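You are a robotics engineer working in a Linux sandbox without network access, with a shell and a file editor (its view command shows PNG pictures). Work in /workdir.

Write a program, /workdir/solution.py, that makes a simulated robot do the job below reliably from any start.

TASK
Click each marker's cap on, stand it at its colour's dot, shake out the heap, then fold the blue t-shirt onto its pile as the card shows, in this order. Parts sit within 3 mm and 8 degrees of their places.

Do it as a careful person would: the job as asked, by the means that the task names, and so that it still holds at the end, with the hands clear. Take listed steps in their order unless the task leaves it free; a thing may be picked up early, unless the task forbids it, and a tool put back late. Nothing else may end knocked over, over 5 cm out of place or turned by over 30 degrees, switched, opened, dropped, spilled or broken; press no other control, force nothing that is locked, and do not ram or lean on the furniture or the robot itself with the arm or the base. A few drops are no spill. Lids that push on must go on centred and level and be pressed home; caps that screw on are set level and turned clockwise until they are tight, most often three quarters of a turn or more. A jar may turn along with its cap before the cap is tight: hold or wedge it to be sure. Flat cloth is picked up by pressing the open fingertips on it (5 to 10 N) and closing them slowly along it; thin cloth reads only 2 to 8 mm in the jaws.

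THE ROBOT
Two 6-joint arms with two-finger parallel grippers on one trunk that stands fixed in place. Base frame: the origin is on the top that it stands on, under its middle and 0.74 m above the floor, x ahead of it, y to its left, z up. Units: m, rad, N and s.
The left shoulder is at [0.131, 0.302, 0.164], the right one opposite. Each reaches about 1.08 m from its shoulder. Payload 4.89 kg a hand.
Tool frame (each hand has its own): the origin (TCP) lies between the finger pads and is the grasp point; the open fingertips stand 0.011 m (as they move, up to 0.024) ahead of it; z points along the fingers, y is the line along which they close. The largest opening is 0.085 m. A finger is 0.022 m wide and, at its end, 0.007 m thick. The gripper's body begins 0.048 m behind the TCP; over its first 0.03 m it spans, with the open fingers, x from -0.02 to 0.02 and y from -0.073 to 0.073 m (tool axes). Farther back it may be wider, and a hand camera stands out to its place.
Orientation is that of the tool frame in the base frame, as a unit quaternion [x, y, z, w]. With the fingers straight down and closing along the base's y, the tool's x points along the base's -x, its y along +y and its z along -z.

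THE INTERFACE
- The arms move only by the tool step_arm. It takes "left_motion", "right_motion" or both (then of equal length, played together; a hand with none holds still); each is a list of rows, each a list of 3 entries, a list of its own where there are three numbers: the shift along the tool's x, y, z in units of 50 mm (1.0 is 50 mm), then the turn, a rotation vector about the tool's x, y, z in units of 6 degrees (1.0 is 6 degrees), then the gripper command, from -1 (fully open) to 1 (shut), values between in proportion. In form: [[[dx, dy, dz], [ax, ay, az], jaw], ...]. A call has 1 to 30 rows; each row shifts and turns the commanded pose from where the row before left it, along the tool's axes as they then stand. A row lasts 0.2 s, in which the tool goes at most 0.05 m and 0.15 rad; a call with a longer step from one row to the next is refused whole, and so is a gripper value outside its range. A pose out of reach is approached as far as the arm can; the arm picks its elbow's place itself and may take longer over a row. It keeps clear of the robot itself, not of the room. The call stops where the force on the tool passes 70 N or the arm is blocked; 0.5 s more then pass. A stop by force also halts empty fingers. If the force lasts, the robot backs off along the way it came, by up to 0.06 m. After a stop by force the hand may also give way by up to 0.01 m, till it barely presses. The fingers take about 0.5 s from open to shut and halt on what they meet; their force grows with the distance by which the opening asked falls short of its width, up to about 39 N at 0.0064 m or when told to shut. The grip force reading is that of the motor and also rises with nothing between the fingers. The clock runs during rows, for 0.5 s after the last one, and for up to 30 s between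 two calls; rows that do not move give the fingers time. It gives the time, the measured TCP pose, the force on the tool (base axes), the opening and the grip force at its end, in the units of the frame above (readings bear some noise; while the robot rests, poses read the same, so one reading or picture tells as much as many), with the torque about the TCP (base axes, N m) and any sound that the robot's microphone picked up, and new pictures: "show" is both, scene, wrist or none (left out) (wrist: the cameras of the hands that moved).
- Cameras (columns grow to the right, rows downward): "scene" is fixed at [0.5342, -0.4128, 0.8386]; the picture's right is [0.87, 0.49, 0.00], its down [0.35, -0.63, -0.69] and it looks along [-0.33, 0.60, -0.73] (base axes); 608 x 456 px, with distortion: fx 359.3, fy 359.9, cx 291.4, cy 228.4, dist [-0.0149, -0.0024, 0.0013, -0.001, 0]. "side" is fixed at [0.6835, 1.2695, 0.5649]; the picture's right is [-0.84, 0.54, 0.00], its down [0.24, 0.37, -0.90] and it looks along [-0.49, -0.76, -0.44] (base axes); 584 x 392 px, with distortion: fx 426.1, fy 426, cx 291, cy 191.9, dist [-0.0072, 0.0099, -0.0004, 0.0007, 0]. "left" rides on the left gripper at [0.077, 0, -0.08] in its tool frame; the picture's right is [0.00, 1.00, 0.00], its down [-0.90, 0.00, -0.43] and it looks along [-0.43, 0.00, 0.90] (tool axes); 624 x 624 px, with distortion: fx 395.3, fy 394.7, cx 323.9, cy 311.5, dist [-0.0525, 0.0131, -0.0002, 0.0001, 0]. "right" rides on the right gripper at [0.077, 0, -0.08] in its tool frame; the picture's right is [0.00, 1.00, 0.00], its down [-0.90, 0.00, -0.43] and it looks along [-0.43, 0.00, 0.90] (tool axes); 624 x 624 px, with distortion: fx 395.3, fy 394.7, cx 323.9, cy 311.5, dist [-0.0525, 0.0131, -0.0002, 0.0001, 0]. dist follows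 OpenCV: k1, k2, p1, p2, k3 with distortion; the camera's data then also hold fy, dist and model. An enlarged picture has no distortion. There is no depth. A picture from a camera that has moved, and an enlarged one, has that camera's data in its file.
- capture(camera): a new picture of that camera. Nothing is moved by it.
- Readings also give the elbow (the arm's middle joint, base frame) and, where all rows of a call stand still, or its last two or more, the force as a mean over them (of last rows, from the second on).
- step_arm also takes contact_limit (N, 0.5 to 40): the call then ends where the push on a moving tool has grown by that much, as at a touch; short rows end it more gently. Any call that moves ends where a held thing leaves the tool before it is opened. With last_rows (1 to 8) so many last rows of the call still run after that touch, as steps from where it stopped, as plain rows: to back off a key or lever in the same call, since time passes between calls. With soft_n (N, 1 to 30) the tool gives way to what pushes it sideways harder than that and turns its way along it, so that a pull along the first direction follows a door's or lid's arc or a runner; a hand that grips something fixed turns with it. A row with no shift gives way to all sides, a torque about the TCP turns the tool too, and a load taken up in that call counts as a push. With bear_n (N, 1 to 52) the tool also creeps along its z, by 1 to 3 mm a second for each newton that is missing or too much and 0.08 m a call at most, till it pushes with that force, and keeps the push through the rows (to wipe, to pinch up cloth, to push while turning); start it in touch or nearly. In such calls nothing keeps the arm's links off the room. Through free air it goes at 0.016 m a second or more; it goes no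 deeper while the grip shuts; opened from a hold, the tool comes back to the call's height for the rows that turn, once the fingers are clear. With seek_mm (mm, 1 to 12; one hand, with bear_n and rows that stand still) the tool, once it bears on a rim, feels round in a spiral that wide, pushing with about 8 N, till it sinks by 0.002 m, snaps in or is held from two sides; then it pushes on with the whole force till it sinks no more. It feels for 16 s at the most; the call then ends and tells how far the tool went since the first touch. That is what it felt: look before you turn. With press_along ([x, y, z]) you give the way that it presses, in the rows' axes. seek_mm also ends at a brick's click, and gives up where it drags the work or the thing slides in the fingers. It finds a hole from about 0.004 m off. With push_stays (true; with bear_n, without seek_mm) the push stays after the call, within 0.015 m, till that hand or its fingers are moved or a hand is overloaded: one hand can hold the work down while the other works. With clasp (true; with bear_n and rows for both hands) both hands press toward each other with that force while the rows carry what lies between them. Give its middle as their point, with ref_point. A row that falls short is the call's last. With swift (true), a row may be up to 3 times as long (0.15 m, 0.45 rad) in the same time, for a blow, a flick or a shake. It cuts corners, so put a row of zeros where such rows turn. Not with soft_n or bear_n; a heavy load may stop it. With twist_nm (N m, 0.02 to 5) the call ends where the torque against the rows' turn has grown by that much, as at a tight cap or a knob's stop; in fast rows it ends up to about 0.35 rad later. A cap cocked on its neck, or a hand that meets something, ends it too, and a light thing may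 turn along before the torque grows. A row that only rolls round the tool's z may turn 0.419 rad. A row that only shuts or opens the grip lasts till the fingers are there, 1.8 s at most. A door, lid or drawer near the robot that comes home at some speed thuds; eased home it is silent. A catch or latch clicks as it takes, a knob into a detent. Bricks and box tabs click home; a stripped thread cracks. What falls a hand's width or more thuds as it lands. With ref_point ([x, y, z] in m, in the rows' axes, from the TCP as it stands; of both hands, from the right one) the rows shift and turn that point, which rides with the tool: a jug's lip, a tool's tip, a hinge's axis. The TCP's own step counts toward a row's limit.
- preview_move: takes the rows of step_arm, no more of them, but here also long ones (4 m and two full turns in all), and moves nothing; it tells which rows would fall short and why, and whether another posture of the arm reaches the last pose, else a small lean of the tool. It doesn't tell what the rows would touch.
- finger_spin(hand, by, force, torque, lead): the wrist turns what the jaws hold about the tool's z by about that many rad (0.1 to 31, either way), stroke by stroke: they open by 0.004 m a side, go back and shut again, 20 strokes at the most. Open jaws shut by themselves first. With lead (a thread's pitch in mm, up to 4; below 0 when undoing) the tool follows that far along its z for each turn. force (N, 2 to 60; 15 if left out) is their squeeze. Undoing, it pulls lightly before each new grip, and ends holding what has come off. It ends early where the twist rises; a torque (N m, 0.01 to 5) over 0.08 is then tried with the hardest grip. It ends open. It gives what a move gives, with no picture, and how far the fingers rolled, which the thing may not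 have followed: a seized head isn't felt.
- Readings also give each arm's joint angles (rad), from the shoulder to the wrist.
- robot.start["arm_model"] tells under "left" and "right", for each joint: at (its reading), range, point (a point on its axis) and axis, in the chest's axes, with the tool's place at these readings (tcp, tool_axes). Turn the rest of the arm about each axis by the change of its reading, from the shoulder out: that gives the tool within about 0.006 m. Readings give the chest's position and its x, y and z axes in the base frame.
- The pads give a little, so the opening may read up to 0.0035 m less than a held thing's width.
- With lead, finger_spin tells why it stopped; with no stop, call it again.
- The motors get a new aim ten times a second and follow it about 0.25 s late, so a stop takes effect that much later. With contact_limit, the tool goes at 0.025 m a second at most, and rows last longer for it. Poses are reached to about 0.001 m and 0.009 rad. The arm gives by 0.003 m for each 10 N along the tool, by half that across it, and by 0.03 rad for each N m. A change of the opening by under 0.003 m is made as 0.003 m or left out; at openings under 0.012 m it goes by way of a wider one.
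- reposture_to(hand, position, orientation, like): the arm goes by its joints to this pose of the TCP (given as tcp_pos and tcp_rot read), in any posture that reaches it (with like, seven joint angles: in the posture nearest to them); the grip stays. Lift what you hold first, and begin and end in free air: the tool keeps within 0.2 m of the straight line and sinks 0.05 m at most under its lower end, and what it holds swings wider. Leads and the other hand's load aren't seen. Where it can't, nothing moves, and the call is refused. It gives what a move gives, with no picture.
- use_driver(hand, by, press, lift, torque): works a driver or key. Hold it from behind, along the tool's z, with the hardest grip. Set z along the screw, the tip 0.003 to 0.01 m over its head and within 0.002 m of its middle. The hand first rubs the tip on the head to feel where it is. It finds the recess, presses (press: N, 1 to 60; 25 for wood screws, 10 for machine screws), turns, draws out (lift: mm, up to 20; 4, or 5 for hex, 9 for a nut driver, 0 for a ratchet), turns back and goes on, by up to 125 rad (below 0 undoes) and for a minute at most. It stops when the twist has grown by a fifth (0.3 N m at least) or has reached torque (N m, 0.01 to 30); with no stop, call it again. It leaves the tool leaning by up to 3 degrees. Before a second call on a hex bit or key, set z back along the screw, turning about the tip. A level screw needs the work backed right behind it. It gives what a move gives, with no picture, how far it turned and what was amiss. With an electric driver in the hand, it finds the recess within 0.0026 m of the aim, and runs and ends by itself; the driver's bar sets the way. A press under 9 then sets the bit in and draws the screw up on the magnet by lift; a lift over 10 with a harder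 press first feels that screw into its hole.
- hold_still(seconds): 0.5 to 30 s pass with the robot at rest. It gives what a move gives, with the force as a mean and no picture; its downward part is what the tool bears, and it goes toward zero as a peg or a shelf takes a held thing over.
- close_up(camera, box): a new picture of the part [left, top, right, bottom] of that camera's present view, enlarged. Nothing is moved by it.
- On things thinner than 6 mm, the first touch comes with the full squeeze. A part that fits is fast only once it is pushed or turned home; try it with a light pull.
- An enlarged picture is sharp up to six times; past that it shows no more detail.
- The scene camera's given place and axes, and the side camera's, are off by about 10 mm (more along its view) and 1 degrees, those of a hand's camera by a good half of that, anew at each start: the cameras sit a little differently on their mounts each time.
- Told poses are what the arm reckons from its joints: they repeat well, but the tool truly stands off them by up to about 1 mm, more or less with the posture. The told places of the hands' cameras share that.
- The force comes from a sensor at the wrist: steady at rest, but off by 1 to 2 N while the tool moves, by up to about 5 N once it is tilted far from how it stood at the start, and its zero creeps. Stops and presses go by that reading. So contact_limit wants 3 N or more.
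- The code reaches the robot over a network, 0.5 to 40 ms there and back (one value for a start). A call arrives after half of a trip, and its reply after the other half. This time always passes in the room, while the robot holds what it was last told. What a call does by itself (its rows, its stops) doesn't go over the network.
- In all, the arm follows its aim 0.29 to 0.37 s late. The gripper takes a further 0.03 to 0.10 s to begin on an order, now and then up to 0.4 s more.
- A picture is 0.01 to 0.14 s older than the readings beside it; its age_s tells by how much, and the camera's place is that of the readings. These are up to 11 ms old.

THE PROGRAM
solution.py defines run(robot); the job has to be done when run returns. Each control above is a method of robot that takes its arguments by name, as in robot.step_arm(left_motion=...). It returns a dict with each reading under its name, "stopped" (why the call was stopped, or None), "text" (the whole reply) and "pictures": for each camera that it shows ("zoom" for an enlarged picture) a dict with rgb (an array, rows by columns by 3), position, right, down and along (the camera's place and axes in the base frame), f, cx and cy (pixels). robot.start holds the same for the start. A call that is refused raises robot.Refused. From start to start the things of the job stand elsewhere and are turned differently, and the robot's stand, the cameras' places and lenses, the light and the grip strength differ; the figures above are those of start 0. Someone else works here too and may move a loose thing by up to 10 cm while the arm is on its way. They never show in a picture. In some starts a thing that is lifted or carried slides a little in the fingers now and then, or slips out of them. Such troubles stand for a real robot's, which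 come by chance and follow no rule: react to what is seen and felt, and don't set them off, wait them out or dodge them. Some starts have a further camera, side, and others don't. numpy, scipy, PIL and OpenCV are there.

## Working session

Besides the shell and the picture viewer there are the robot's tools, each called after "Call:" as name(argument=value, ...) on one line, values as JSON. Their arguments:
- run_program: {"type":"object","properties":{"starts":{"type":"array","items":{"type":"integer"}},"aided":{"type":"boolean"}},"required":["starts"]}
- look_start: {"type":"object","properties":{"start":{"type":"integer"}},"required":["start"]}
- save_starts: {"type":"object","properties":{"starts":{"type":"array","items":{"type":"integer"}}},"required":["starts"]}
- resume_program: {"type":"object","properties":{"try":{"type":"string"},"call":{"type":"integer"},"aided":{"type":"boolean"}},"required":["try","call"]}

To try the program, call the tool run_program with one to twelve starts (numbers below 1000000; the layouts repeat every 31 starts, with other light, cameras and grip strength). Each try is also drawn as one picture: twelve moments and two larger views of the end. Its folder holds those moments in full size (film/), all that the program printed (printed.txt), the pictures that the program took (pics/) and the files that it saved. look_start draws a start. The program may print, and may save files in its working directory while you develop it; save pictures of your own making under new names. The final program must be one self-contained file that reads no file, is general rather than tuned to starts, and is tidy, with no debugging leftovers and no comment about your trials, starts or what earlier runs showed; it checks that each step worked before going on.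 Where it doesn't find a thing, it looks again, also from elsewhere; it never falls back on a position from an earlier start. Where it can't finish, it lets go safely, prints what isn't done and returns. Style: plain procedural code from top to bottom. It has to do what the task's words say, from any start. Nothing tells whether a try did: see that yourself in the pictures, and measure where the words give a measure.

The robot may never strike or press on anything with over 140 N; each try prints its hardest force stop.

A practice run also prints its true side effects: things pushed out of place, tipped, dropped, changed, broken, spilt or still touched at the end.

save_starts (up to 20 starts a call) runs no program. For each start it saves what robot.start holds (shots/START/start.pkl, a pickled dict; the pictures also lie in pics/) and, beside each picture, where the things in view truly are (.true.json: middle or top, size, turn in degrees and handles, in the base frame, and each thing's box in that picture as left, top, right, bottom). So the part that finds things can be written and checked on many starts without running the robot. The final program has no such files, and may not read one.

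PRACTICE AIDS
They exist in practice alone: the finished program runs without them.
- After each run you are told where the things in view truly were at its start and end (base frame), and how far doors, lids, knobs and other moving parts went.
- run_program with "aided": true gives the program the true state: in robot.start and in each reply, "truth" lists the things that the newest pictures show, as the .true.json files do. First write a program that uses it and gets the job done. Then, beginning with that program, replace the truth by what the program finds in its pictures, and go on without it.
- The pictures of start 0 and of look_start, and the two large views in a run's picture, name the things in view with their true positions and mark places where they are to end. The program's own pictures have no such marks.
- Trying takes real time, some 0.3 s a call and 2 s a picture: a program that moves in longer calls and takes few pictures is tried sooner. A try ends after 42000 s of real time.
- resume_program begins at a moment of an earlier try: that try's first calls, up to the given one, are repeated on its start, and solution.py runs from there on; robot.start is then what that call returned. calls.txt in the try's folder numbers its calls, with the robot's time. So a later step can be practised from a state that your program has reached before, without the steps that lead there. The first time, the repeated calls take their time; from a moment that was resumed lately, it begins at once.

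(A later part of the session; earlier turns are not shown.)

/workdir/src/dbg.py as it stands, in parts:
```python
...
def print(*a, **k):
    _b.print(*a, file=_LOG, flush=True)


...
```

View /workdir/tmp/a.png

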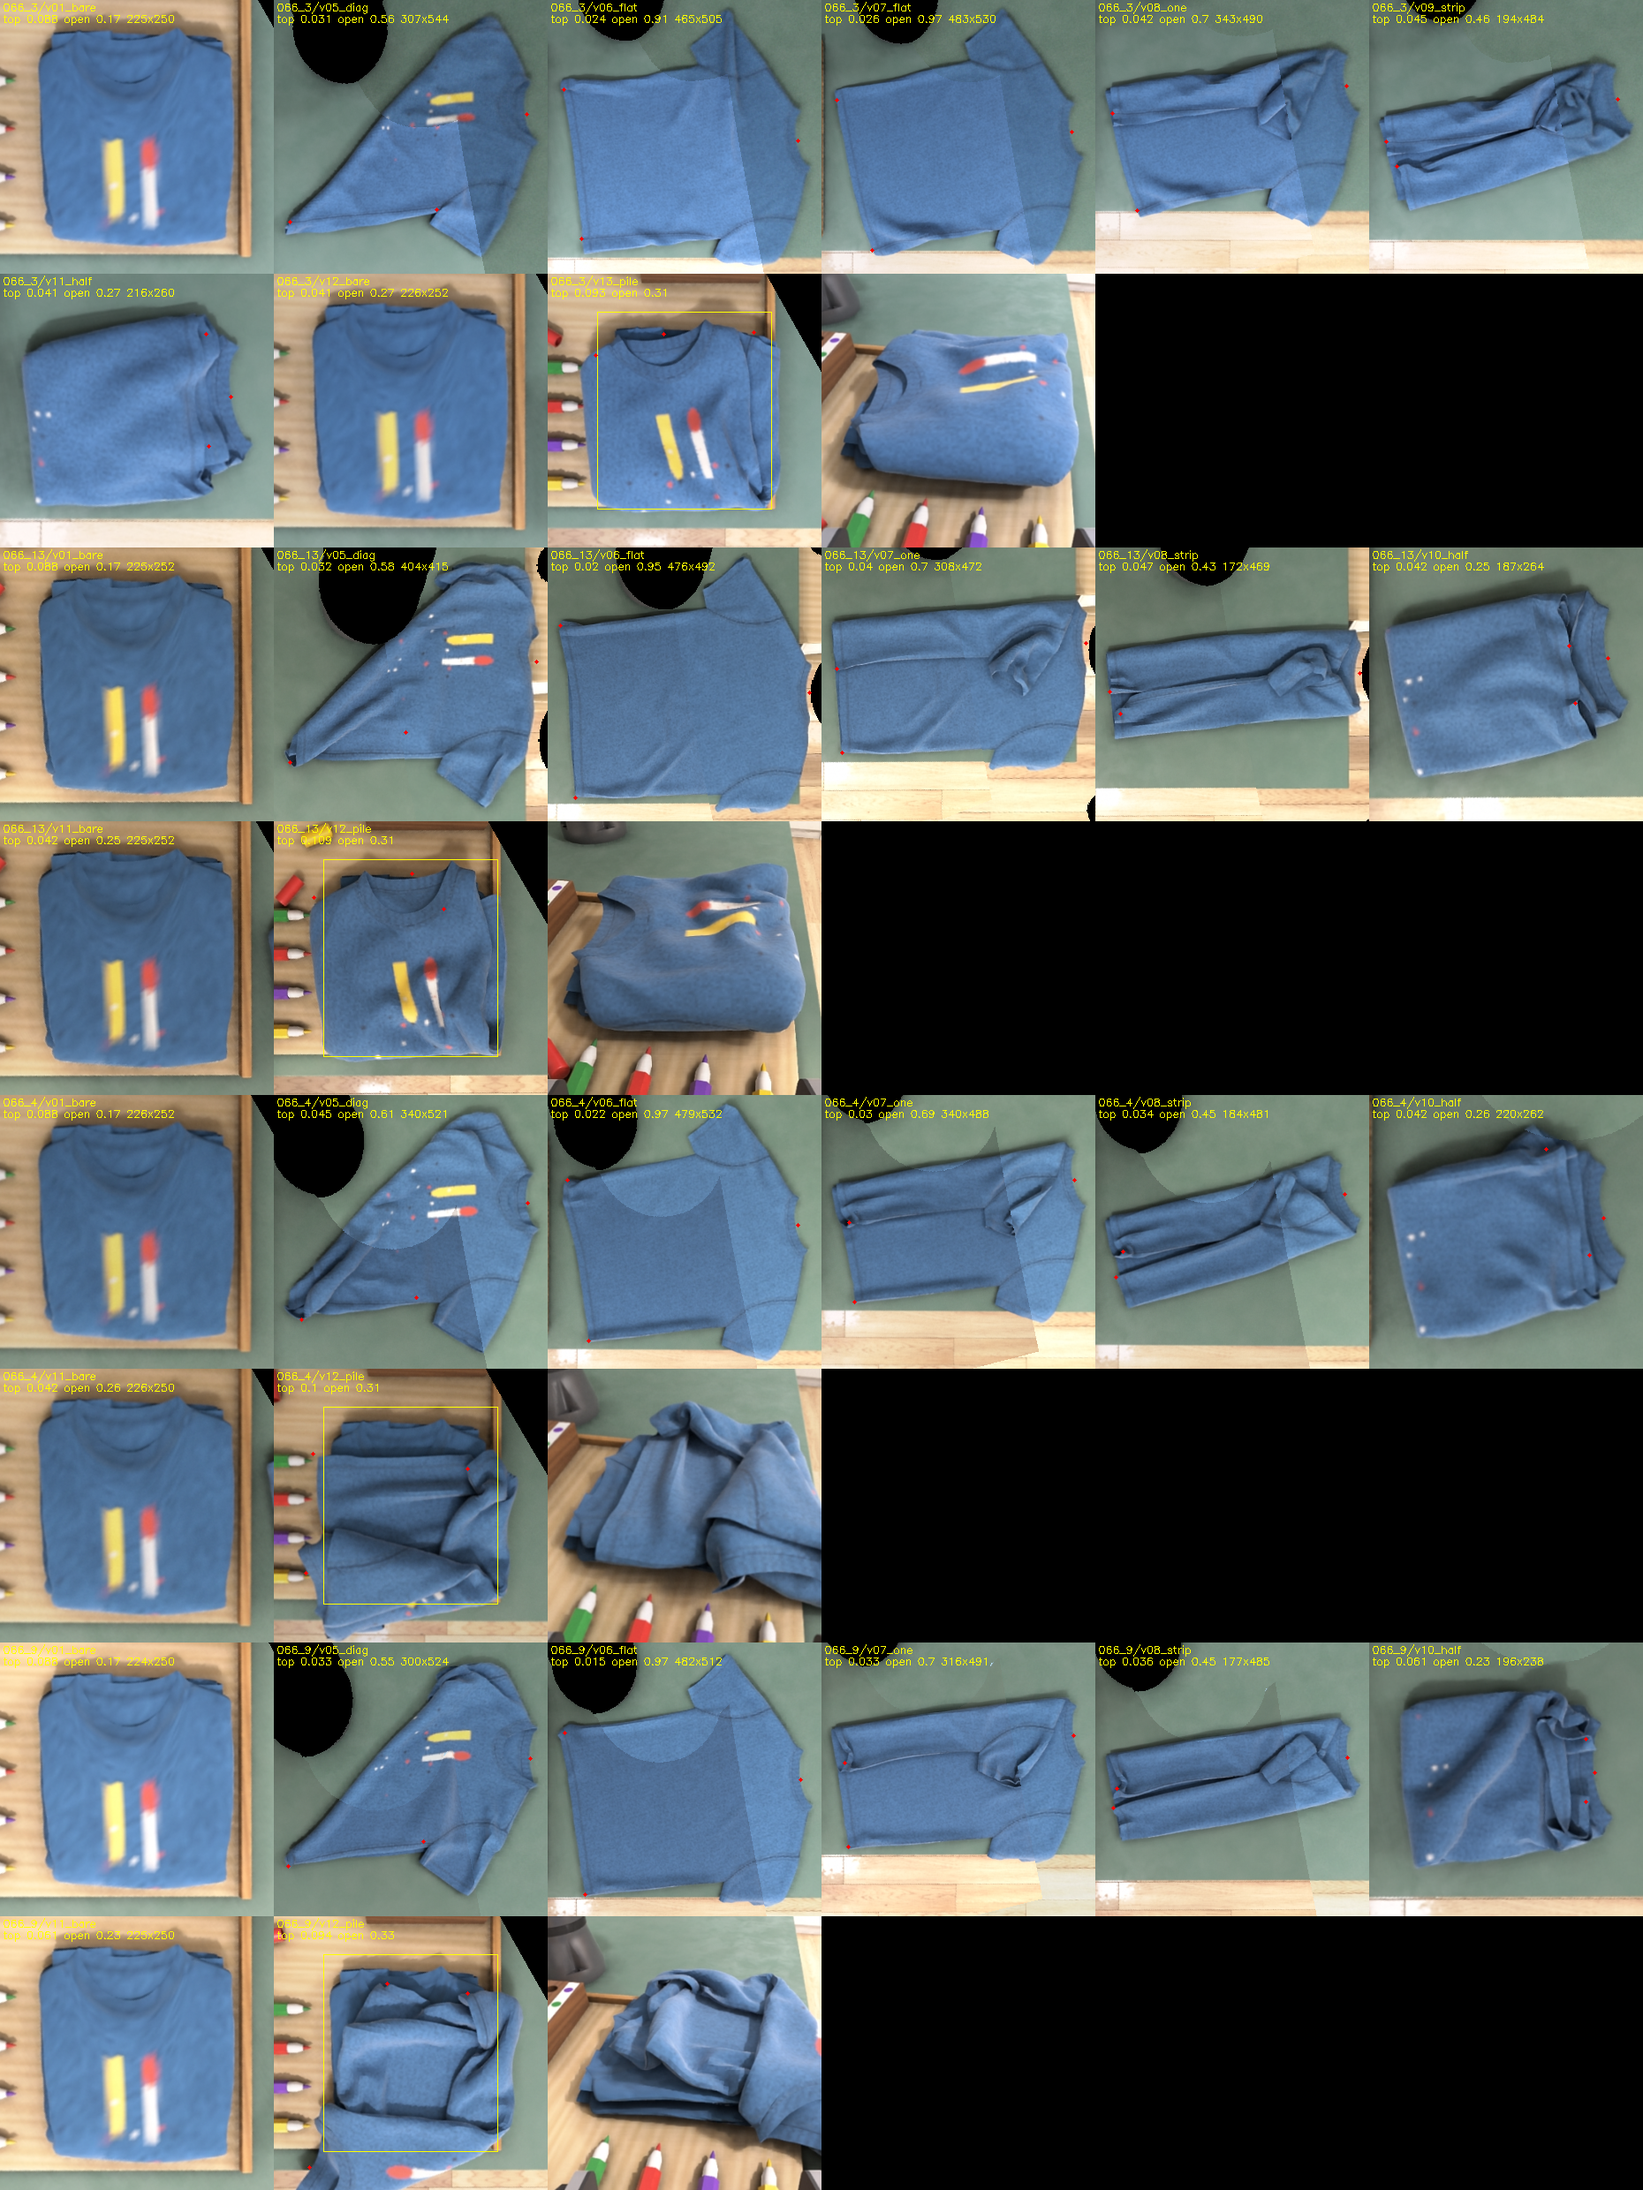

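```bash
cd /workdir; ls runs | tr '\n' ' '; echo; for f in f1 f2 f3 g1 g2 g3 g4 g5 g6 g7; do echo "== $f $(date -r src/$f.py +%H:%M)"; grep -n -E '^def |"""' src/$f.py | cut -c1-190; done
```

```text
004_start5 005_start3 006_start0 006_start11 006_start3 006_start7 007_start3 008_start10 008_start13 008_start18 008_start19 008_start21 008_start22 008_start25 008_start3 008_start4 008_start5 008_start6 008_start9 009_start7 010_start7 010_start8 011_start7 011_start8 012_start7 012_start8 013_start31 013_start32 013_start33 013_start34 013_start35 013_start39 013_start44 013_start45 014_start32 014_start39 014_start40 014_start49 014_start52 014_start56 015_start31 015_start32 015_start33 015_start34 015_start35 015_start39 015_start44 015_start45 016_start31 016_start32 017_start33 018_start33 019_start33 020_start33 021_start0 021_start1 021_start14 021_start2 021_start3 021_start7 021_start8 021_start9 022_start0 022_start2 022_start7 022_start9 023_start2 024_start2 025_start2 026_start2 027_start2 028_start2 029_start2 030_start2 031_start2 032_start2 033_start2 034_start2 035_start2 036_start2 037_start2 038_start2 039_start2 040_start2 041_start2 042_start2 043_start2 044_start0 045_start2 046_start0 047_start2 048_start0 049_start0 050_start0 051_start0 052_start0 053_start0 054_start0 055_start0 056_start0 057_start0 058_start0 059_start0 060_start0 061_start0 062_start0 063_start0 064_start0 065_start0 066_start1 066_start13 066_start14 066_start20 066_start3 066_start4 066_start6 066_start9 
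== f1 05:56
7:def look_at_pile():
19:def end_corners(m, lie, sign, depth=0.004, inset=0.015):
20:    """Spots near the two corners of an end of the strip: the inner one, then the outer one."""
27:def drag(m, lie):
36:def by_shoulders(m, lie):
56:def run(robot):
== f2 06:11
6:def spread(m, lie, side):
7:    """Lifts the shirt by the hem corner and the sleeve of this side, shakes it and draws it flat over the table's front edge."""
23:def run(robot):
== f3 20:52
6:def fold_side(m, lie, side):
18:def run(robot):
== g1 21:26
6:def look_at_pile():
17:def rim(m, lie, u, w, way):
21:def collar_end(m, lie):
22:    """The lie of a strip, put right by the edges that show near its collar."""
32:def fold_hem(m, lie):
56:def by_end(m, lie, spots):
72:def run(robot):
== g2 21:55
6:def look_at_pile():
17:def rim(m, lie, u, w, way):
21:def collar_end(m, lie):
22:    """The lie of a strip, put right by the edges that show near its collar."""
32:def truth(tag):
40:def bear(hands, widths, force):
44:def fold_hem(m, lie):
81:def run(robot):
== g3 22:28
7:def look_at_pile():
18:def rim(m, lie, u, w, way):
22:def fold_hem(m, lie):
44:def run(robot):
== g4 22:25
3:def run(robot):
== g5 22:44
7:def look_at_pile():
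18:def packet_edge():
23:def by_side(m, lie, side):
41:def run(robot):
== g6 00:19
7:def look_at_pile():
18:def packet_edge():
23:def by_side(m, lie, side):
39:def rim(m, lie, u, w, way):
43:def fold_hem(m, lie):
69:def run(robot):
== g7 01:17
7:def look_at_pile():
18:def packet_edge():
23:def by_side(m, lie, side):
41:def pat():
52:def run(robot):
```

```bash
cd /workdir; sed -n 27,71p src/f1.py; echo ------; sed -n 56,88p src/g1.py; cat ptop.py | head -30; for r in 04{0..9} 05{0..9} 06{0..5}; do echo -n "$r: "; ls runs/${r}_*/ | grep -E '^v.*pkl' | sed 's/.pkl//; s/v[0-9]*_//' | tr '\n' ' '; echo; done
```

```text
def drag(m, lie):
    up = ways(lie)[0]
    spots = dict(zip(("right", "left"), end_corners(m, lie, -1)))
    mid, span = (spots["left"] + spots["right"]) / 2, np.linalg.norm(spots["left"] - spots["right"])
    centre = vec(0.35, 0.081, 0.05) + S["shift"]
    tracks = {h: [spots[h], at(spots[h] - 0.03 * up, 0.08)] + stroked([centre + vec(s * span / 2, y, z) for y, z in [(0, 0.06), (-0.085, 0.012)]], -0.01 * Y) for h, s in (("left", 1), ("right", -1))}
    lay(pinch(m, tracks, {h: up for h in HANDS}))


def by_shoulders(m, lie):
    up, out = ways(lie)
    inner, outer = end_corners(m, lie, 1, 0.010, 0.010)
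    spots = {"right": inner, "left": outer}
    span, mid = np.linalg.norm(outer - inner) - V["squeeze"], (inner + outer) / 2
    print(spots, span)
    centre, first = vec(0.35, 0.081, 0.05) + S["shift"], lie[2] / DEG - 90
    def both(c, angle):
        return {h: np.r_[c + s * span / 2 * flat(angle * DEG), angle - first] for h, s in (("left", 1), ("right", -1))}
    path = [both(at(mid - 0.06 * up, 0.18), first), both(at(mid - 0.3 * up, 0.5), first), both(at(centre, 0.56), 45)]
    path += [both(centre + vec(x, 0, z), 90) for x, z in [(-0.125, 0.5), (-0.125, 0.465), (-0.085, 0.43), (0.115, 0.235), (0.0, 0.125), (-0.10, 0.02)]]
    tracks = {h: [spots[h]] + stroked([p[h] for p in path], -0.02 * X) for h in HANDS}
    legs = pinch(m, tracks, {"right": out, "left": out}, 0.03)
    follow(legs[:4], 0.035)
    film("hang", SCENE)
    follow(legs[4:7], 0.025)
    film("turn", SCENE)
    lay(legs[7:], 0.025)


def run(robot):
    global V
    begin(robot)
    V = VARS[RUN]
    def job():
        m = old_map(V["src"], 0.005)
        lie, miss = refine(m, np.array([0.43, 0.32, 1.57]), strip_edge())
        drag(m, lie)
        approach({"left": ASIDE, "right": lookout("right", vec(0.42, 0.42, 0), 0.42, (100, 120, 80, 140), ASIDE)})
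        views = [glance("right")]
        keep("dragged", views)
        m = cloth_map(views, 0.005) if _LOG else dict(m, points=m["points"] - [0.02, 0.27], outside=np.roll(m["outside"], (-10, -135), (0, 1)))
        FILM.update(V.get("film", ()))
        by_shoulders(m, np.array([0.41, 0.05, 1.55]))
        look_at_pile()
    guarded(job)
------
def by_end(m, lie, spots):
    up, out = ways(lie)
    centre, tracks = vec(0.35, 0.081, 0.05) + S["shift"], {}
    span = np.linalg.norm(spots["left"] - spots["right"])
    print(spots, span)
    turn = -lie[2] / DEG
    for (h, spot), s in zip(spots.items(), (1, -1)):
        tracks[h] = [spot + 0.001 * Z, at(spot - 0.07 * up, 0.14), at(spot - 0.13 * up, 0.3)]
        tracks[h] += [np.r_[vec(0.48, 0.25, 0.33) + s * span / 2 * flat(lie[2] + math.pi / 2 + turn * DEG / 2), turn / 2]]
        tracks[h] += stroked([np.r_[centre + vec(x, s * span / 2, z), turn] for x, z in [(0.135, 0.28), (0.135, 0.235), (0.08, 0.205), (-0.015, 0.12), (-0.108, 0.022)]], -0.02 * X)
    legs = pinch(m, tracks, {h: up for h in HANDS}, V["width"])
    follow(legs[:4], 0.035)
    film("hang", SCENE)
    lay(legs[4:], 0.025)


def run(robot):
    global V
    begin(robot)
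    V = VARS[RUN]
    def job():
        m = old_map(V["src"], 0.005)
        FILM.update(V.get("film", ()))
        lie, miss = refine(m, np.array([0.345, 0.3, 99 * DEG]), strip_edge())
        print(V, lie, agreement(miss, 0.008))
        lie, holds = fold_hem(m, lie)
        if _LOG:
            m = inspect("half", 0.01)
        else:
            m = dict(m, points=m["points"] - [-0.08, 0.29])
        by_end(m, lie, holds)
        look_at_pile()
    guarded(job)
"""ptop.py run...: rectified top views of the pile with the pile's true outline, and the oblique view"""
from tsee import *
import os
ims=[]
for r in sys.argv[1:]:
  for f in sorted(glob.glob(f'runs/{r}*/v*pile*.pkl')):
    d=pickle.load(open(f,'rb')); setup(d); t=d['truth'] or {}
    c=np.array([0.35,0.081])+d['shift'][:2]; half=0.17; n=390
    g=np.dstack([*np.meshgrid(c[0]+np.linspace(-half,half,n),c[1]+np.linspace(-half,half,n),indexing='ij'),np.full((n,n),0.066)])
    im=np.ascontiguousarray(warp(d['views'][0],g)[:,:,::-1])
    px=lambda p: tuple(int(x) for x in (((np.array(p[:2])-c)/half/2+0.5)*n)[::-1])
    cv2.rectangle(im,px(c-[0.122,0.1075]),px(c+[0.122,0.1075]),(0,255,255),1)
    for p in t.get('own_corners',[])+[t.get('neck',c)]: cv2.circle(im,px(p),3,(0,0,255),-1)
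    cv2.putText(im,f"{f[5:-4].replace('start','')} top {t.get('top_z')}",(3,13),0,0.45,(0,255,255),1)
    ims.append(im)
    o=os.path.dirname(f)+'/oblique.png'
    if os.path.exists(o) and f==sorted(glob.glob(os.path.dirname(f)+'/v*pile*.pkl'))[-1]: ims.append(cv2.resize(cv2.imread(o)[60:420,140:500],(n,n)))
sheet(ims,'tmp/a.png',min(len(ims),4),390)
040: pile 
041: 
042: dragged pile 
043: dragged pile 
044: flat 
045: flat 
046: flat 
047: flat 
048: 
049: 
050: one strip 
051: one strip 
052: dragged half pile 
053: dragged pile 
054: dragged pile 
055: dragged half 
056: 
057: half 
058: dragged half 
059: dragged half 
060: pile 
061: pile 
062: dragged half pile 
063: dragged half pile 
064: lifted pile pile 
065: lifted pile 
```

```bash
cd /workdir; python all.py 040 042 043 052 053 054 060 061 062 063 064 065 >/dev/null; ONLY=pile W=6 python all.py 040 042 043 052 053 054 060 061 062 063 064 065; python -c "
import cv2; print(cv2.imread('tmp/a.png').shape)"
```

```text
(1550, 1860, 3)
```

View /workdir/tmp/a.png

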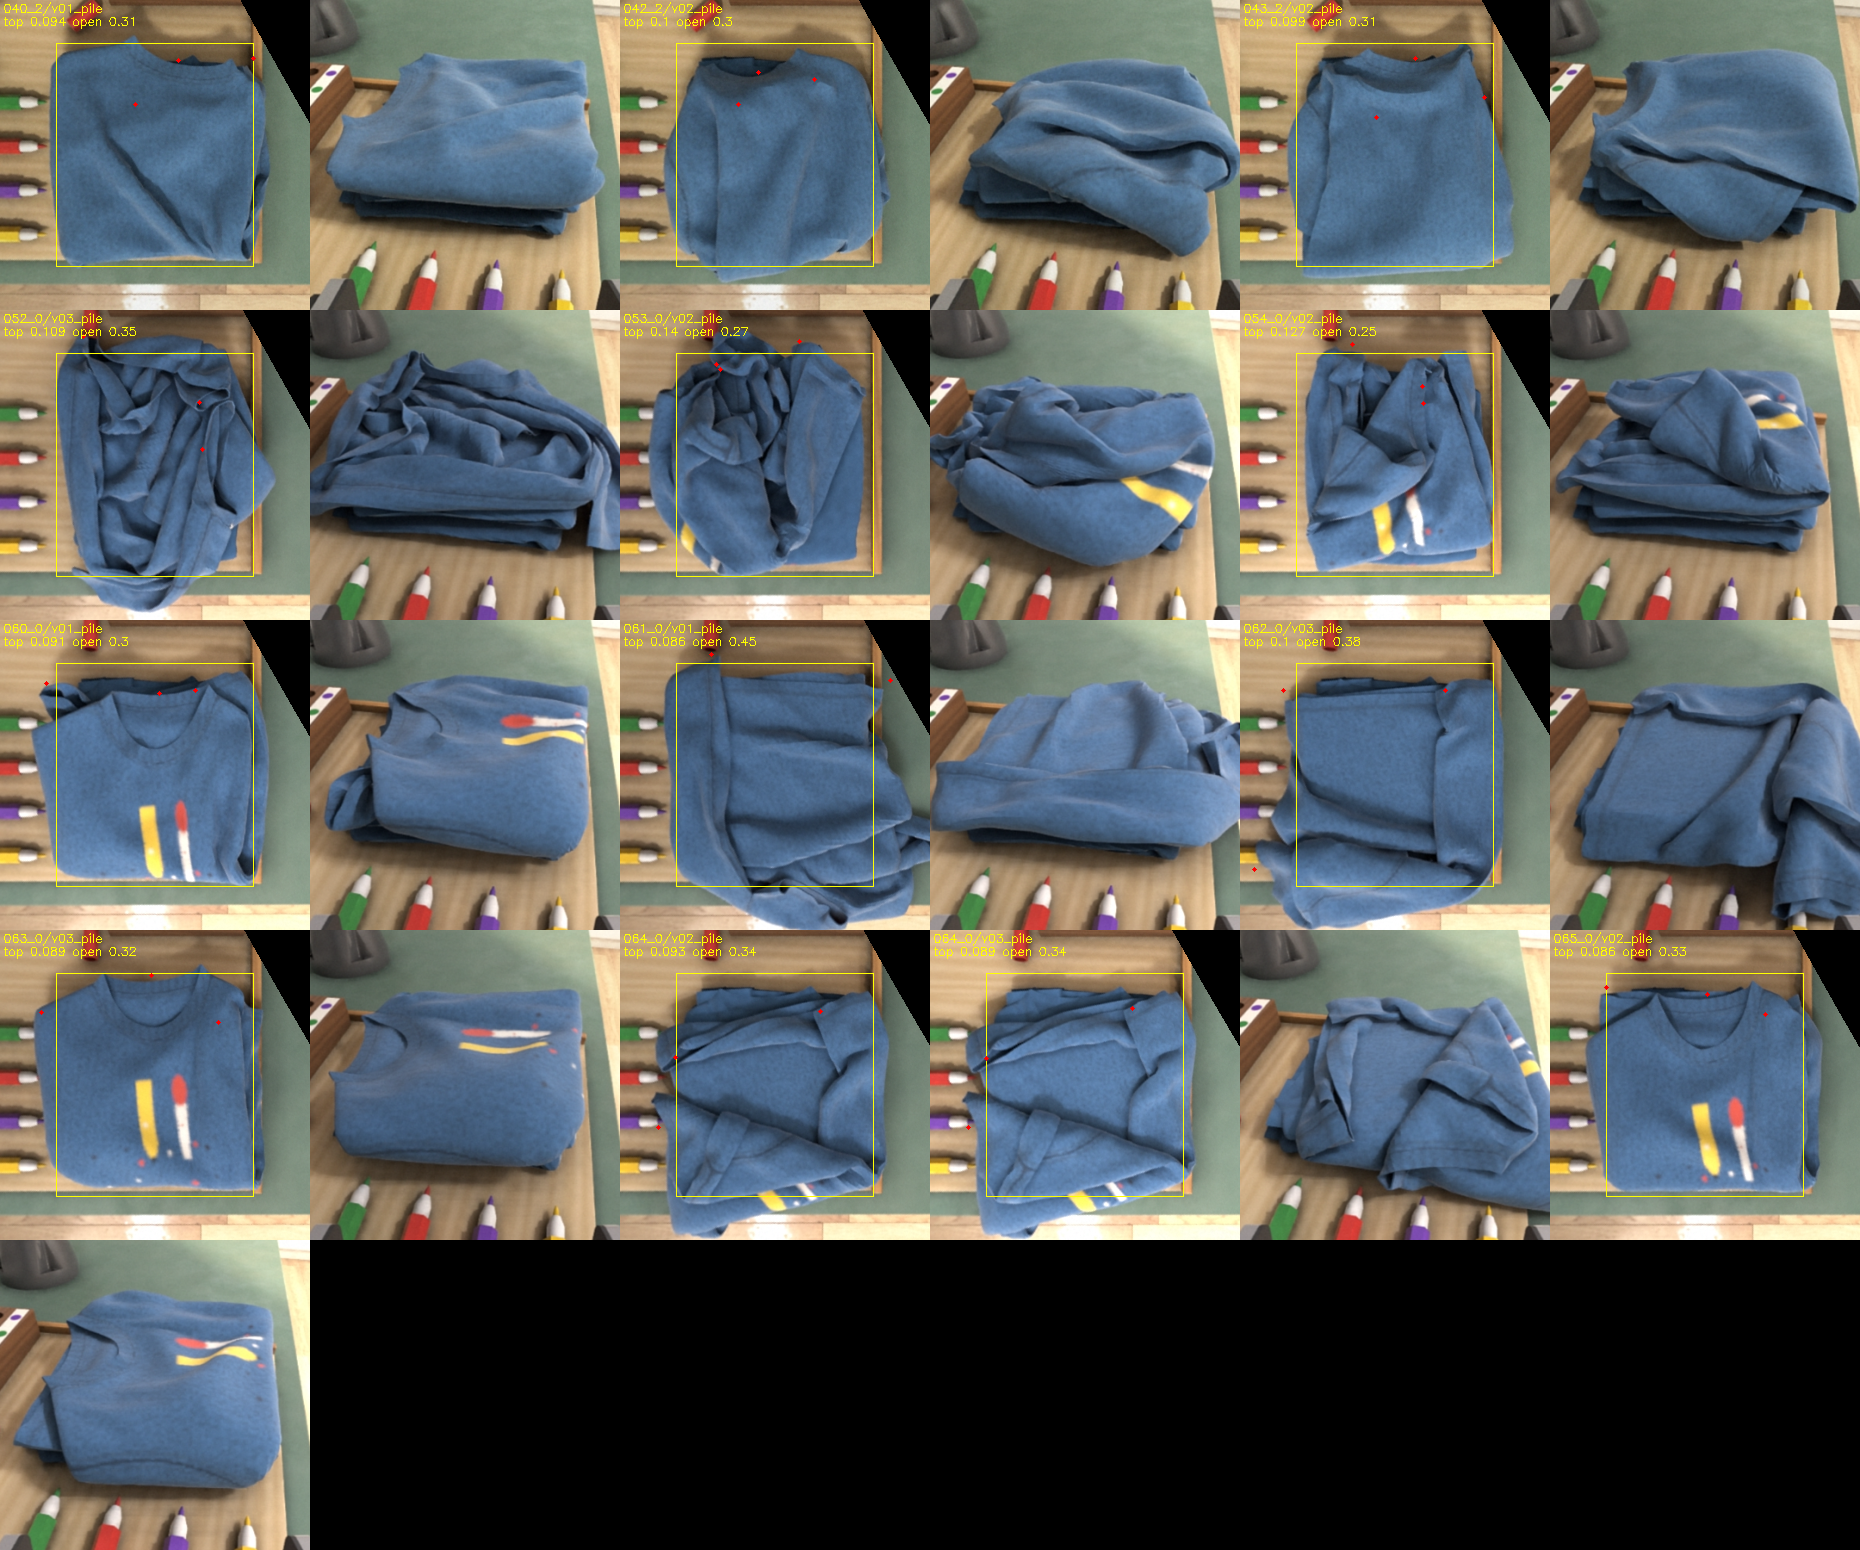

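```bash
cd /workdir; for r in 052 053 054; do echo "== $r"; grep -E "pinch|took|hang|half" runs/${r}_*/log.txt | cut -c1-230; done; for s in 4 9 13; do echo "== 066 $s"; grep -E "pinch|length|on pile" runs/066_start$s/log.txt | tail -7 | cut -c1-210; done; tail -3 runs/066_start13/calls.txt | cut -c1-150
```

```text
== 052
[pinch right [0.264 0.287 0.004] [129.   0.] left [0.427 0.316 0.003] [168.  15.] cost 13] t=189.1 wall=285 | l [0.423, 0.317, 0.029] F[1.1, 4.5, 19.4] w0.0016 | r [0.264, 0.287, 0.027] F[2.2, 0.5, 14.7] w0.0039
[half] t=213.3 wall=444 | l [-0.102, 0.899, 0.301] F[-0.3, 0.3, -0.5] w0.0849 | r [0.318, 0.329, 0.39] F[0.3, 0.2, -0.6] w0.0851
   truth half {'corners': [[0.421, 0.288, 0.018], [0.406, 0.489, 0.005], [0.226, 0.521, 0.002], [0.226, 0.287, 0.021]], 'top_z': 0.068, 'own_corners': [[0.374, 0.482, 0.007], [0.263, 0.512, 0.016], [0.349, 0.346, 0.012], [0.319, 0
[pinch left [0.249 0.457 0.007] [172.  15.] right [0.374 0.479 0.004] [313. -30.] cost 18] t=230.9 wall=523 | l [0.245, 0.457, 0.033] F[1.3, -0.3, 9.8] w0.0053 | r [0.376, 0.477, 0.03] F[-0.4, 0.5, 2.6] w0.0037
== 053
[pinch left [0.287 0.291 0.005] [189.  -1.] right [0.404 0.314 0.004] [349. -15.] cost 6] t=191.3 wall=42 | l [0.288, 0.291, 0.028] F[-1.2, -1.3, 8.8] w0.0016 | r [0.4, 0.315, 0.03] F[0.4, -0.1, 4.0] w0.0023
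[pinched] t=210.4 wall=294 | l [0.252, 0.364, 0.029] F[0.2, 0.2, 7.6] w0.0021 | r [0.366, 0.404, 0.028] F[-0.9, -2.7, 16.4] w0.0028
[hang] t=216.9 wall=378 | l [0.476, 0.143, 0.347] F[0.0, 0.7, -0.3] w0.0021 | r [0.47, 0.022, 0.347] F[0.4, 0.2, 0.0] w0.0028
   truth hang [[0.474, 0.025, 0.336], [0.455, 0.115, 0.331], [0.43, 0.015, 0.182], [0.456, 0.037, 0.254]] [0.475, 0.026, 0.324] 0.341
== 054
[took] t=191.5 wall=38 | l [0.286, 0.292, 0.028] F[-2.7, 0.1, 10.9] w0.0244 | r [0.4, 0.313, 0.028] F[0.7, -0.7, 6.6] w0.0244
[took] t=194.2 wall=73 | l [0.286, 0.293, 0.028] F[-1.4, 2.1, 14.1] w0.0016 | r [0.399, 0.314, 0.028] F[1.4, 0.2, 10.0] w0.0021
pinch left [0.286 0.293 0.004] [188.  -0.] right [0.404 0.313 0.003] [349. -15.] cost 6
[took] t=207.7 wall=363 | l [0.296, 0.392, 0.027] F[0.5, 0.8, 6.8] w0.0407 | r [0.417, 0.421, 0.029] F[1.7, -1.3, 9.0] w0.0405
[took] t=210.6 wall=418 | l [0.297, 0.392, 0.028] F[2.8, 0.5, 18.1] w0.0023 | r [0.415, 0.423, 0.03] F[-2.5, -3.7, 16.0] w0.0023
[hang] t=217.1 wall=507 | l [0.477, 0.135, 0.349] F[-0.7, 1.1, -0.7] w0.0021 | r [0.472, 0.023, 0.346] F[0.2, 0.7, -0.1] w0.0021
   truth hang [[0.477, 0.025, 0.342], [0.45, 0.104, 0.29], [0.471, 0.066, 0.158], [0.446, 0.054, 0.236]] [0.492, 0.119, 0.287] 0.344
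== 066 4
[pinch r[96. 15.] l[241.  -0.] cost 33] t=132.6 wall=1380 | l [0.422, 0.704, 0.026] F[-2.8, 0.2, 9.1] w0.0020 | r [0.36, 0.386, 0.028] F[-0.6, -1.4, 10.3] w0.0020
[pinch r[159.  45.] l[335.  30.] cost 94] t=173.2 wall=1676 | l [0.031, 0.658, 0.028] F[1.9, -0.4, 14.1] w0.0017 | r [0.175, 0.365, 0.027] F[3.6, -0.5, 10.3] w0.0054
[pinch r[101.  15.] l[65.  0.] cost 4] t=205.5 wall=1886 | l [0.508, 0.744, 0.027] F[-0.9, -0.2, 11.6] w0.0054 | r [0.49, 0.414, 0.028] F[-0.7, -0.5, 10.1] w0.0020
[pinch l[241.  15.] r[131.  16.] cost 41] t=241.0 wall=2160 | l [0.43, 0.392, 0.028] F[-1.7, 1.3, 11.0] w0.0044 | r [0.28, 0.365, 0.029] F[3.4, -0.2, 10.9] w0.0068
length 0.2551468298590504
[pinch l[164.  38.] r[283. -15.] cost 52] t=288.5 wall=2544 | l [0.251, 0.496, 0.029] F[0.0, 1.6, 12.9] w0.0088 | r [0.301, 0.362, 0.031] F[2.2, 0.3, 11.8] w0.0068
on pile [-0.169  0.107 -0.139  0.135] 0.0
== 066 9
[pinch r[117.  30.] l[262. -15.] cost 48] t=108.2 wall=1083 | l [0.395, 0.712, 0.028] F[-1.7, -5.1, 19.9] w0.0015 | r [0.336, 0.396, 0.028] F[1.0, -0.3, 10.5] w0.0025
[pinch r[119.  30.] l[354.  45.] cost 75] t=146.0 wall=1318 | l [0.043, 0.659, 0.026] F[-0.2, 0.0, 11.4] w0.0015 | r [0.172, 0.358, 0.027] F[3.3, 0.0, 10.8] w0.0021
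[pinch r[98. 15.] l[243.  -0.] cost 6] t=171.8 wall=1468 | l [0.509, 0.743, 0.026] F[1.1, 0.3, 9.7] w0.0021 | r [0.498, 0.409, 0.028] F[-1.0, -0.6, 9.9] w0.0021
[pinch l[234.  15.] r[125.  17.] cost 41] t=208.2 wall=1713 | l [0.427, 0.386, 0.029] F[-3.6, 1.6, 11.0] w0.0029 | r [0.279, 0.366, 0.029] F[3.6, 3.1, 10.1] w0.0065
length 0.24397562731945727
[pinch l[135.  25.] r[115.  27.] cost 38] t=248.5 wall=2046 | l [0.291, 0.538, 0.033] F[1.7, -0.2, 11.1] w0.0084 | r [0.304, 0.393, 0.031] F[4.1, 1.4, 13.9] w0.0055
on pile [-0.19   0.109 -0.154  0.142] 0.0
== 066 13
[pinch r[275. -15.] l[239.  -0.] cost 12] t=151.1 wall=1451 | l [0.414, 0.622, 0.026] F[-1.3, 0.7, 10.0] w0.0023 | r [0.342, 0.313, 0.027] F[-1.0, -1.2, 9.6] w0.0023
[pinch r[275.  -0.] l[289.  45.] cost 22] t=190.0 wall=1662 | l [0.063, 0.567, 0.026] F[3.9, 0.6, 15.1] w0.0017 | r [0.169, 0.249, 0.026] F[2.6, 0.8, 10.4] w0.0023
[pinch r[95. -0.] l[60. -0.] cost 1] t=222.4 wall=1818 | l [0.508, 0.618, 0.026] F[-1.1, 0.2, 11.7] w0.0023 | r [0.497, 0.277, 0.026] F[0.0, 0.7, 9.1] w0.0017
[pinch l[231.  15.] r[141.   0.] cost 3] t=261.0 wall=2110 | l [0.416, 0.263, 0.028] F[-2.3, 0.0, 10.1] w0.0043 | r [0.276, 0.252, 0.027] F[2.0, 2.4, 9.8] w0.0052
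length 0.2607733116457662
[pinch l[102.  15.] r[281. -15.] cost 5] t=310.6 wall=2454 | l [0.291, 0.309, 0.031] F[-0.4, -0.6, 9.2] w0.0064 | r [0.321, 0.164, 0.03] F[0.3, -1.2, 9.9] w0.0055
on pile [-0.125  0.121 -0.124  0.122] 17.919999999999998
124 342.5 s capture
125 344.7 s step_arm
126 344.8 s capture
```

```bash
cd /workdir; cat dry2.py; cat fake.py | head -70; cat tsee.py | head -30
```

```text
"""kinematic dry run of the cloth steps with drawn maps"""
import sys, os, numpy as np, traceback, cv2
from fake import Fake
np.set_printoptions(precision=3,suppress=True,linewidth=200)
for n in sys.argv[1:]:
    os.environ['START']=n
    G={}
    exec(open('solution.py').read(),G)
    f=Fake(int(n)%31,G); f.thick=0.007
    tags=[]
    G['keep']=lambda tag,views: tags.append(tag)
    G['film']=lambda *a: None
    G['say']=lambda t='': print('!!',tags[-1],t) if t.startswith('pinch') else None
    G['print']=lambda *a: print('!!',*a) if a[0] in ('CRASH','open') else None
    G['print_area']=lambda m: 0.001*(tags[-1] in ('diag','pile') or (os.environ.get('FLIP') and tags.count('flat')==1) or 0)
    def cloth_map(views,z,limit=0,G=G,tags=tags):
        S=G['S']; sh=S['shift']; tag=tags[-1]; H=G['HALF_SHIRT']; full=np.vstack([H,(H*[1,-1])[::-1]]); lie=G['best_lie'](); W=G['HALF_WIDTH']
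        if tag=='heap': poly=np.array([(-.04,.87),(.14,.92),(.13,1.04),(-0.02,1.01)])+sh[:2]+[float(os.environ.get('HX',0)),0]
        elif tag=='tail': poly=np.array([(.47,.05),(.4,.3),(.25,.3),(.38,.04)])+[sh[0],max(.31,.31+sh[1])]
        elif tag in('pile','bare'): poly=np.array([(-1,-1),(1,-1),(1,1),(-1,1)])*[.122,.1075]+[.35,.081]+sh[:2]
        else:
            if tag=='diag': lie=np.array([.174+sh[0]+.27*max(sh[1],0),max(.29,.27+sh[1])+.03,1.36+max(sh[1],0)]); full=np.vstack([H[1:],(H*[1,-1])[:4:-1]])
            if tag=='one': full=np.clip(full,[-1,-W],[1,1])
            if tag in('strip','dragged'): full=np.clip(full,[-1,-W],[1,W])
            if tag=='half': full=np.clip(full,[.235,-W],[1,W])
            if tag in('half','dragged'): lie=np.r_[G['on_shirt']((S['table'][1,0]-0.105,0.248+sh[1],1.745),-0.235,0)[:2],1.745]
            poly=G['on_shirt'](lie,*full.T)[:,:2]
        body=np.zeros(G['CELLS'],np.uint8); cv2.fillPoly(body,[((poly-G['CORNER'])/0.002)[:,::-1].round().astype(np.int32)],1); body=body>0
        nd=G['ndimage']
        return dict(rgb=np.zeros((*body.shape,3),np.uint8),seen=np.ones_like(body),body=body,points=G['CORNER']+0.002*np.argwhere(body),outside=np.where(body,.5-nd.distance_transform_edt(body),nd.distance_transform_edt(~body)-.5)*.002)
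    G['cloth_map']=cloth_map
    def hl(G=G):
        G['approach']({"right": G['lookout']("right", G['at'](G['tip_of']('left'), 0.3), 0.5, (90, 75, 105), None, (80, 70, 60))}); return 0.38
    G['hanging_length']=hl
    print('!! start',n)
    G['run'](f)
    print('!! time',f.r['time'])
import pickle, json, glob, numpy as np, math
from scipy.spatial.transform import Rotation as Rot
class Fake:
    """kinematic dry run"""
    class Refused(Exception): pass
    def __init__(s,n=0,G=None):
        s.start=pickle.load(open(f'shots/{n}/start.pkl','rb')); s.G=G
        T={}
        for f in glob.glob(f'shots/{n}/pics/*.true.json'):
            for t in json.load(open(f))['things']: T[t['name']+str(t['centre'])]=t
        s.start['truth']=list(T.values())
        s.r=dict(s.start); s.n=0; s.hook=None; s.thick=0.0188
    def step_arm(s,left_motion=None,right_motion=None,swift=False,**kw):
        r=dict(s.r); s.n+=1; G=s.G
        M={h:m for h,m in (('left',left_motion),('right',right_motion)) if m}
        n=len(list(M.values())[0]); assert n<=30 and all(len(m)==n for m in M.values())
        P={h:np.array(r[h+'_tcp_pos'],float) for h in ('left','right')}; R={h:Rot.from_quat(r[h+'_tcp_rot']).as_matrix() for h in P}
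        worst={}
        if kw.get('contact_limit')==3 and len(M)==2: n=min(n,14)
        for k in range(n):
            for h in M:
                d,a,j=M[h][k]; m=3 if swift else 1
                assert np.linalg.norm(d)<=1.0001*m,(d,)
                assert np.linalg.norm(a)*math.radians(6)<=0.1501*m or (abs(a[0])+abs(a[1])<1e-6 and abs(a[2])*math.radians(6)<0.419),(a,)
                old=G['arm'](h,P[h],R[h])[0]
                P[h]=P[h]+R[h]@np.array(d)*0.05; R[h]=R[h]@Rot.from_rotvec(np.array(a)*math.radians(6)).as_matrix()
                if abs(G['arm'](h,P[h],R[h])[0]-old)>1: print('!! roll wrap',s.n,h,k)
                r[h+'_gripper_width']=max(s.thick,(1-j)/2*0.085)
            for h in M:
                o=G['OTHER'][h]
                for key,v in dict(gaps=G['gaps'](*G['arm'](h,P[h],R[h])[1:]),other=G['apart'](G['arm'](h,P[h],R[h])[2],G['arm'](o,P[o],R[o])[2])).items():
                    if v<worst.get((h,key),(0.004,))[0]: worst[(h,key)]=(round(float(v),3),k)
        for h in M:
            r[h+'_tcp_pos']=P[h].round(4).tolist(); r[h+'_tcp_rot']=Rot.from_matrix(R[h]).as_quat().tolist()
        if worst: print(f'!! call {s.n} ({n} rows) close',worst,{h:P[h].round(2).tolist() for h in M})
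        r['time']=round(r['time']+0.2*n+0.5,1); r['stopped']='touch' if kw.get('contact_limit')==3 and len(M)==2 else None; r['text']='click'; s.r=r
        return r
    def hold_still(s,seconds):
        s.r=dict(s.r); s.r['time']+=seconds; return s.r
    def capture(s,camera):
        camera=camera
        return dict(pictures={camera:s.start["pictures"]["left"]},truth=s.start['truth'],stopped=None)
    def close_up(s,camera,box):
        return dict(pictures={'zoom':s.start['pictures'][camera]},stopped=None)
import sys, pickle, numpy as np, time, glob, cv2
from tools import sheet
G={}
exec(''.join(open('src/'+f).read() for f in ['base.py','kin.py','cam.py','rods.py','markers.py','cloth.py','see.py']),G)
globals().update(G)
np.set_printoptions(precision=3,suppress=True,linewidth=200)
class R_: start=pickle.load(open('shots/0/start.pkl','rb'))
begin(R_)
def setup(d):
    S['shift']=d['shift']; S['table']=np.array([[-0.33,-0.63],[0.52,0.80]])+d['shift'][:2]
    S['last']=dict(S['last'])
    for h,(p,R) in d['poses'].items():
        S['last'][h+'_tcp_pos']=p; S['last'][h+'_tcp_rot']=Rot.from_matrix(R).as_quat()
def draw(m,marks=(),text='',box=None):
    im=np.ascontiguousarray(m['rgb'][:,:,::-1]); im[(np.abs(m['outside'])<0.0012)&m['seen']]=(255,255,255)
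    for pts,col in marks:
        for p in np.reshape(pts,(-1,3)): cv2.circle(im,tuple(((p[:2]-CORNER)/CELL).round().astype(int)[::-1].tolist()),1,col,-1)
    lo=((np.array(box or [-0.1,0.18])+[0,S['shift'][1]]-CORNER)/CELL).astype(int)
    im=im[lo[0]:lo[0]+360,lo[1]:lo[1]+340].copy()
    for k,t in enumerate(text.split('\n')): cv2.putText(im,t,(3,13+14*k),0,0.42,(0,255,255),1)
    return im
if __name__=='__main__':
    ims=[]
    for f in [f for a in sys.argv[1:] for f in sorted(glob.glob(a))]:
        d=pickle.load(open(f,'rb')); setup(d)
        views=d.get('views') or [dict(d['v'],hidden=hidden_in(d['v'],True))]
        t=time.time(); m=cloth_map(views,0.003); t1=time.time()
        if m is None: print(f,'none'); continue
        res=[(match(m,*side_piece(s)),s) for s in (1,-1)]
        (lie,miss),s=max(res,key=lambda r:agreement(r[0][1],0.008))
```

```bash
cd /workdir; grep -E "^\[(strip|dragged|half|bare)|^check|^dragged|^pile|truth (half|dragged|strip)" runs/066_start13/log.txt | cut -c1-330; sed -n '92,114p' runs/066_start13/calls.txt | tr '\n' ';'
```

```text
[bare] t=34.6 wall=35 | l [-0.1, 0.9, 0.299] F[0.4, -0.2, -0.3] w0.0853 | r [0.396, -0.098, 0.352] F[0.7, -0.7, 0.1] w0.0853
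pile [0.002 0.    0.   ] 181.04162657260895 (226.03536987304688, 203.52996826171875)
check a side's fold [0.343 0.244 1.659] 0.83 0.89 -0.006 0.055
[strip] t=238.9 wall=1947 | l [-0.099, 0.9, 0.299] F[0.1, -0.2, -0.6] w0.0853 | r [0.319, 0.229, 0.39] F[0.3, -0.2, 0.1] w0.0853
   truth strip {'corners': [[0.423, 0.261, 0.013], [0.37, 0.721, 0.001], [0.222, 0.71, 0.006], [0.264, 0.245, 0.008]], 'top_z': 0.047, 'own_corners': [[0.379, 0.27, 0.012], [0.338, 0.251, 0.016], [0.354, 0.589, 0.019], [0.294, 0.638, 0.047]], 'lies_open': 0.43, 'neck': [0.303, 0.715, -0.01]}
check a side's fold [0.341 0.248 1.68 ] 0.64 0.87 -0.001 0.027
[dragged] t=265.9 wall=2184 | l [0.474, 0.186, 0.232] F[-0.3, 0.3, -0.5] w0.0032 | r [0.344, 0.16, 0.23] F[0.7, 0.5, 0.0] w0.0049
   truth dragged {'corners': [[0.488, 0.164, 0.022], [0.405, 0.421, 0.002], [0.273, 0.371, 0.008], [0.318, 0.131, 0.015]], 'top_z': 0.222, 'own_corners': [[0.443, 0.201, 0.207], [0.393, 0.207, 0.192], [0.424, 0.272, 0.018], [0.361, 0.309, 0.047]], 'lies_open': 0.25, 'neck': [0.353, 0.394, 0.002]}
dragged [ 0.455 -0.084  1.745] [ 0.45  -0.073  1.78 ] 0.0018668788426663275
[half] t=282.3 wall=2264 | l [-0.099, 0.902, 0.3] F[-0.2, -0.1, -0.3] w0.0853 | r [0.319, 0.23, 0.39] F[0.2, 0.1, 0.3] w0.0853
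   truth half {'corners': [[0.483, 0.175, 0.019], [0.405, 0.421, 0.002], [0.273, 0.372, 0.007], [0.315, 0.142, 0.016]], 'top_z': 0.042, 'own_corners': [[0.406, 0.357, 0.022], [0.339, 0.349, 0.018], [0.424, 0.273, 0.017], [0.357, 0.328, 0.031]], 'lies_open': 0.25, 'neck': [0.353, 0.395, 0.002]}
check the hem's fold [ 0.453 -0.08   1.773] 1.00 1.00 -0.002 0.007
[bare] t=284.9 wall=2267 | l [-0.1, 0.9, 0.3] F[0.2, 0.1, -0.5] w0.0853 | r [0.396, -0.099, 0.35] F[-0.5, 0.4, 1.1] w0.0853
pile [0.002 0.    0.   ] 181.94148647785187 (227.6658172607422, 202.42608642578125)
92 243.5 s step_arm;93 247.8 s step_arm;94 250.7 s step_arm;95 252.2 s step_arm;96 253.5 s step_arm;97 261.0 s step_arm;98 265.9 s step_arm;99 266.0 s capture;100 266.0 s capture;101 269.2 s step_arm;102 271.3 s step_arm;103 276.2 s step_arm;104 276.2 s capture;105 279.8 s step_arm;106 282.3 s step_arm;107 282.3 s capture;108 284.9 s step_arm;109 284.9 s capture;110 293.9 s step_arm;111 295.8 s step_arm;112 300.7 s step_arm;113 302.2 s step_arm;114 303.5 s step_arm;
```

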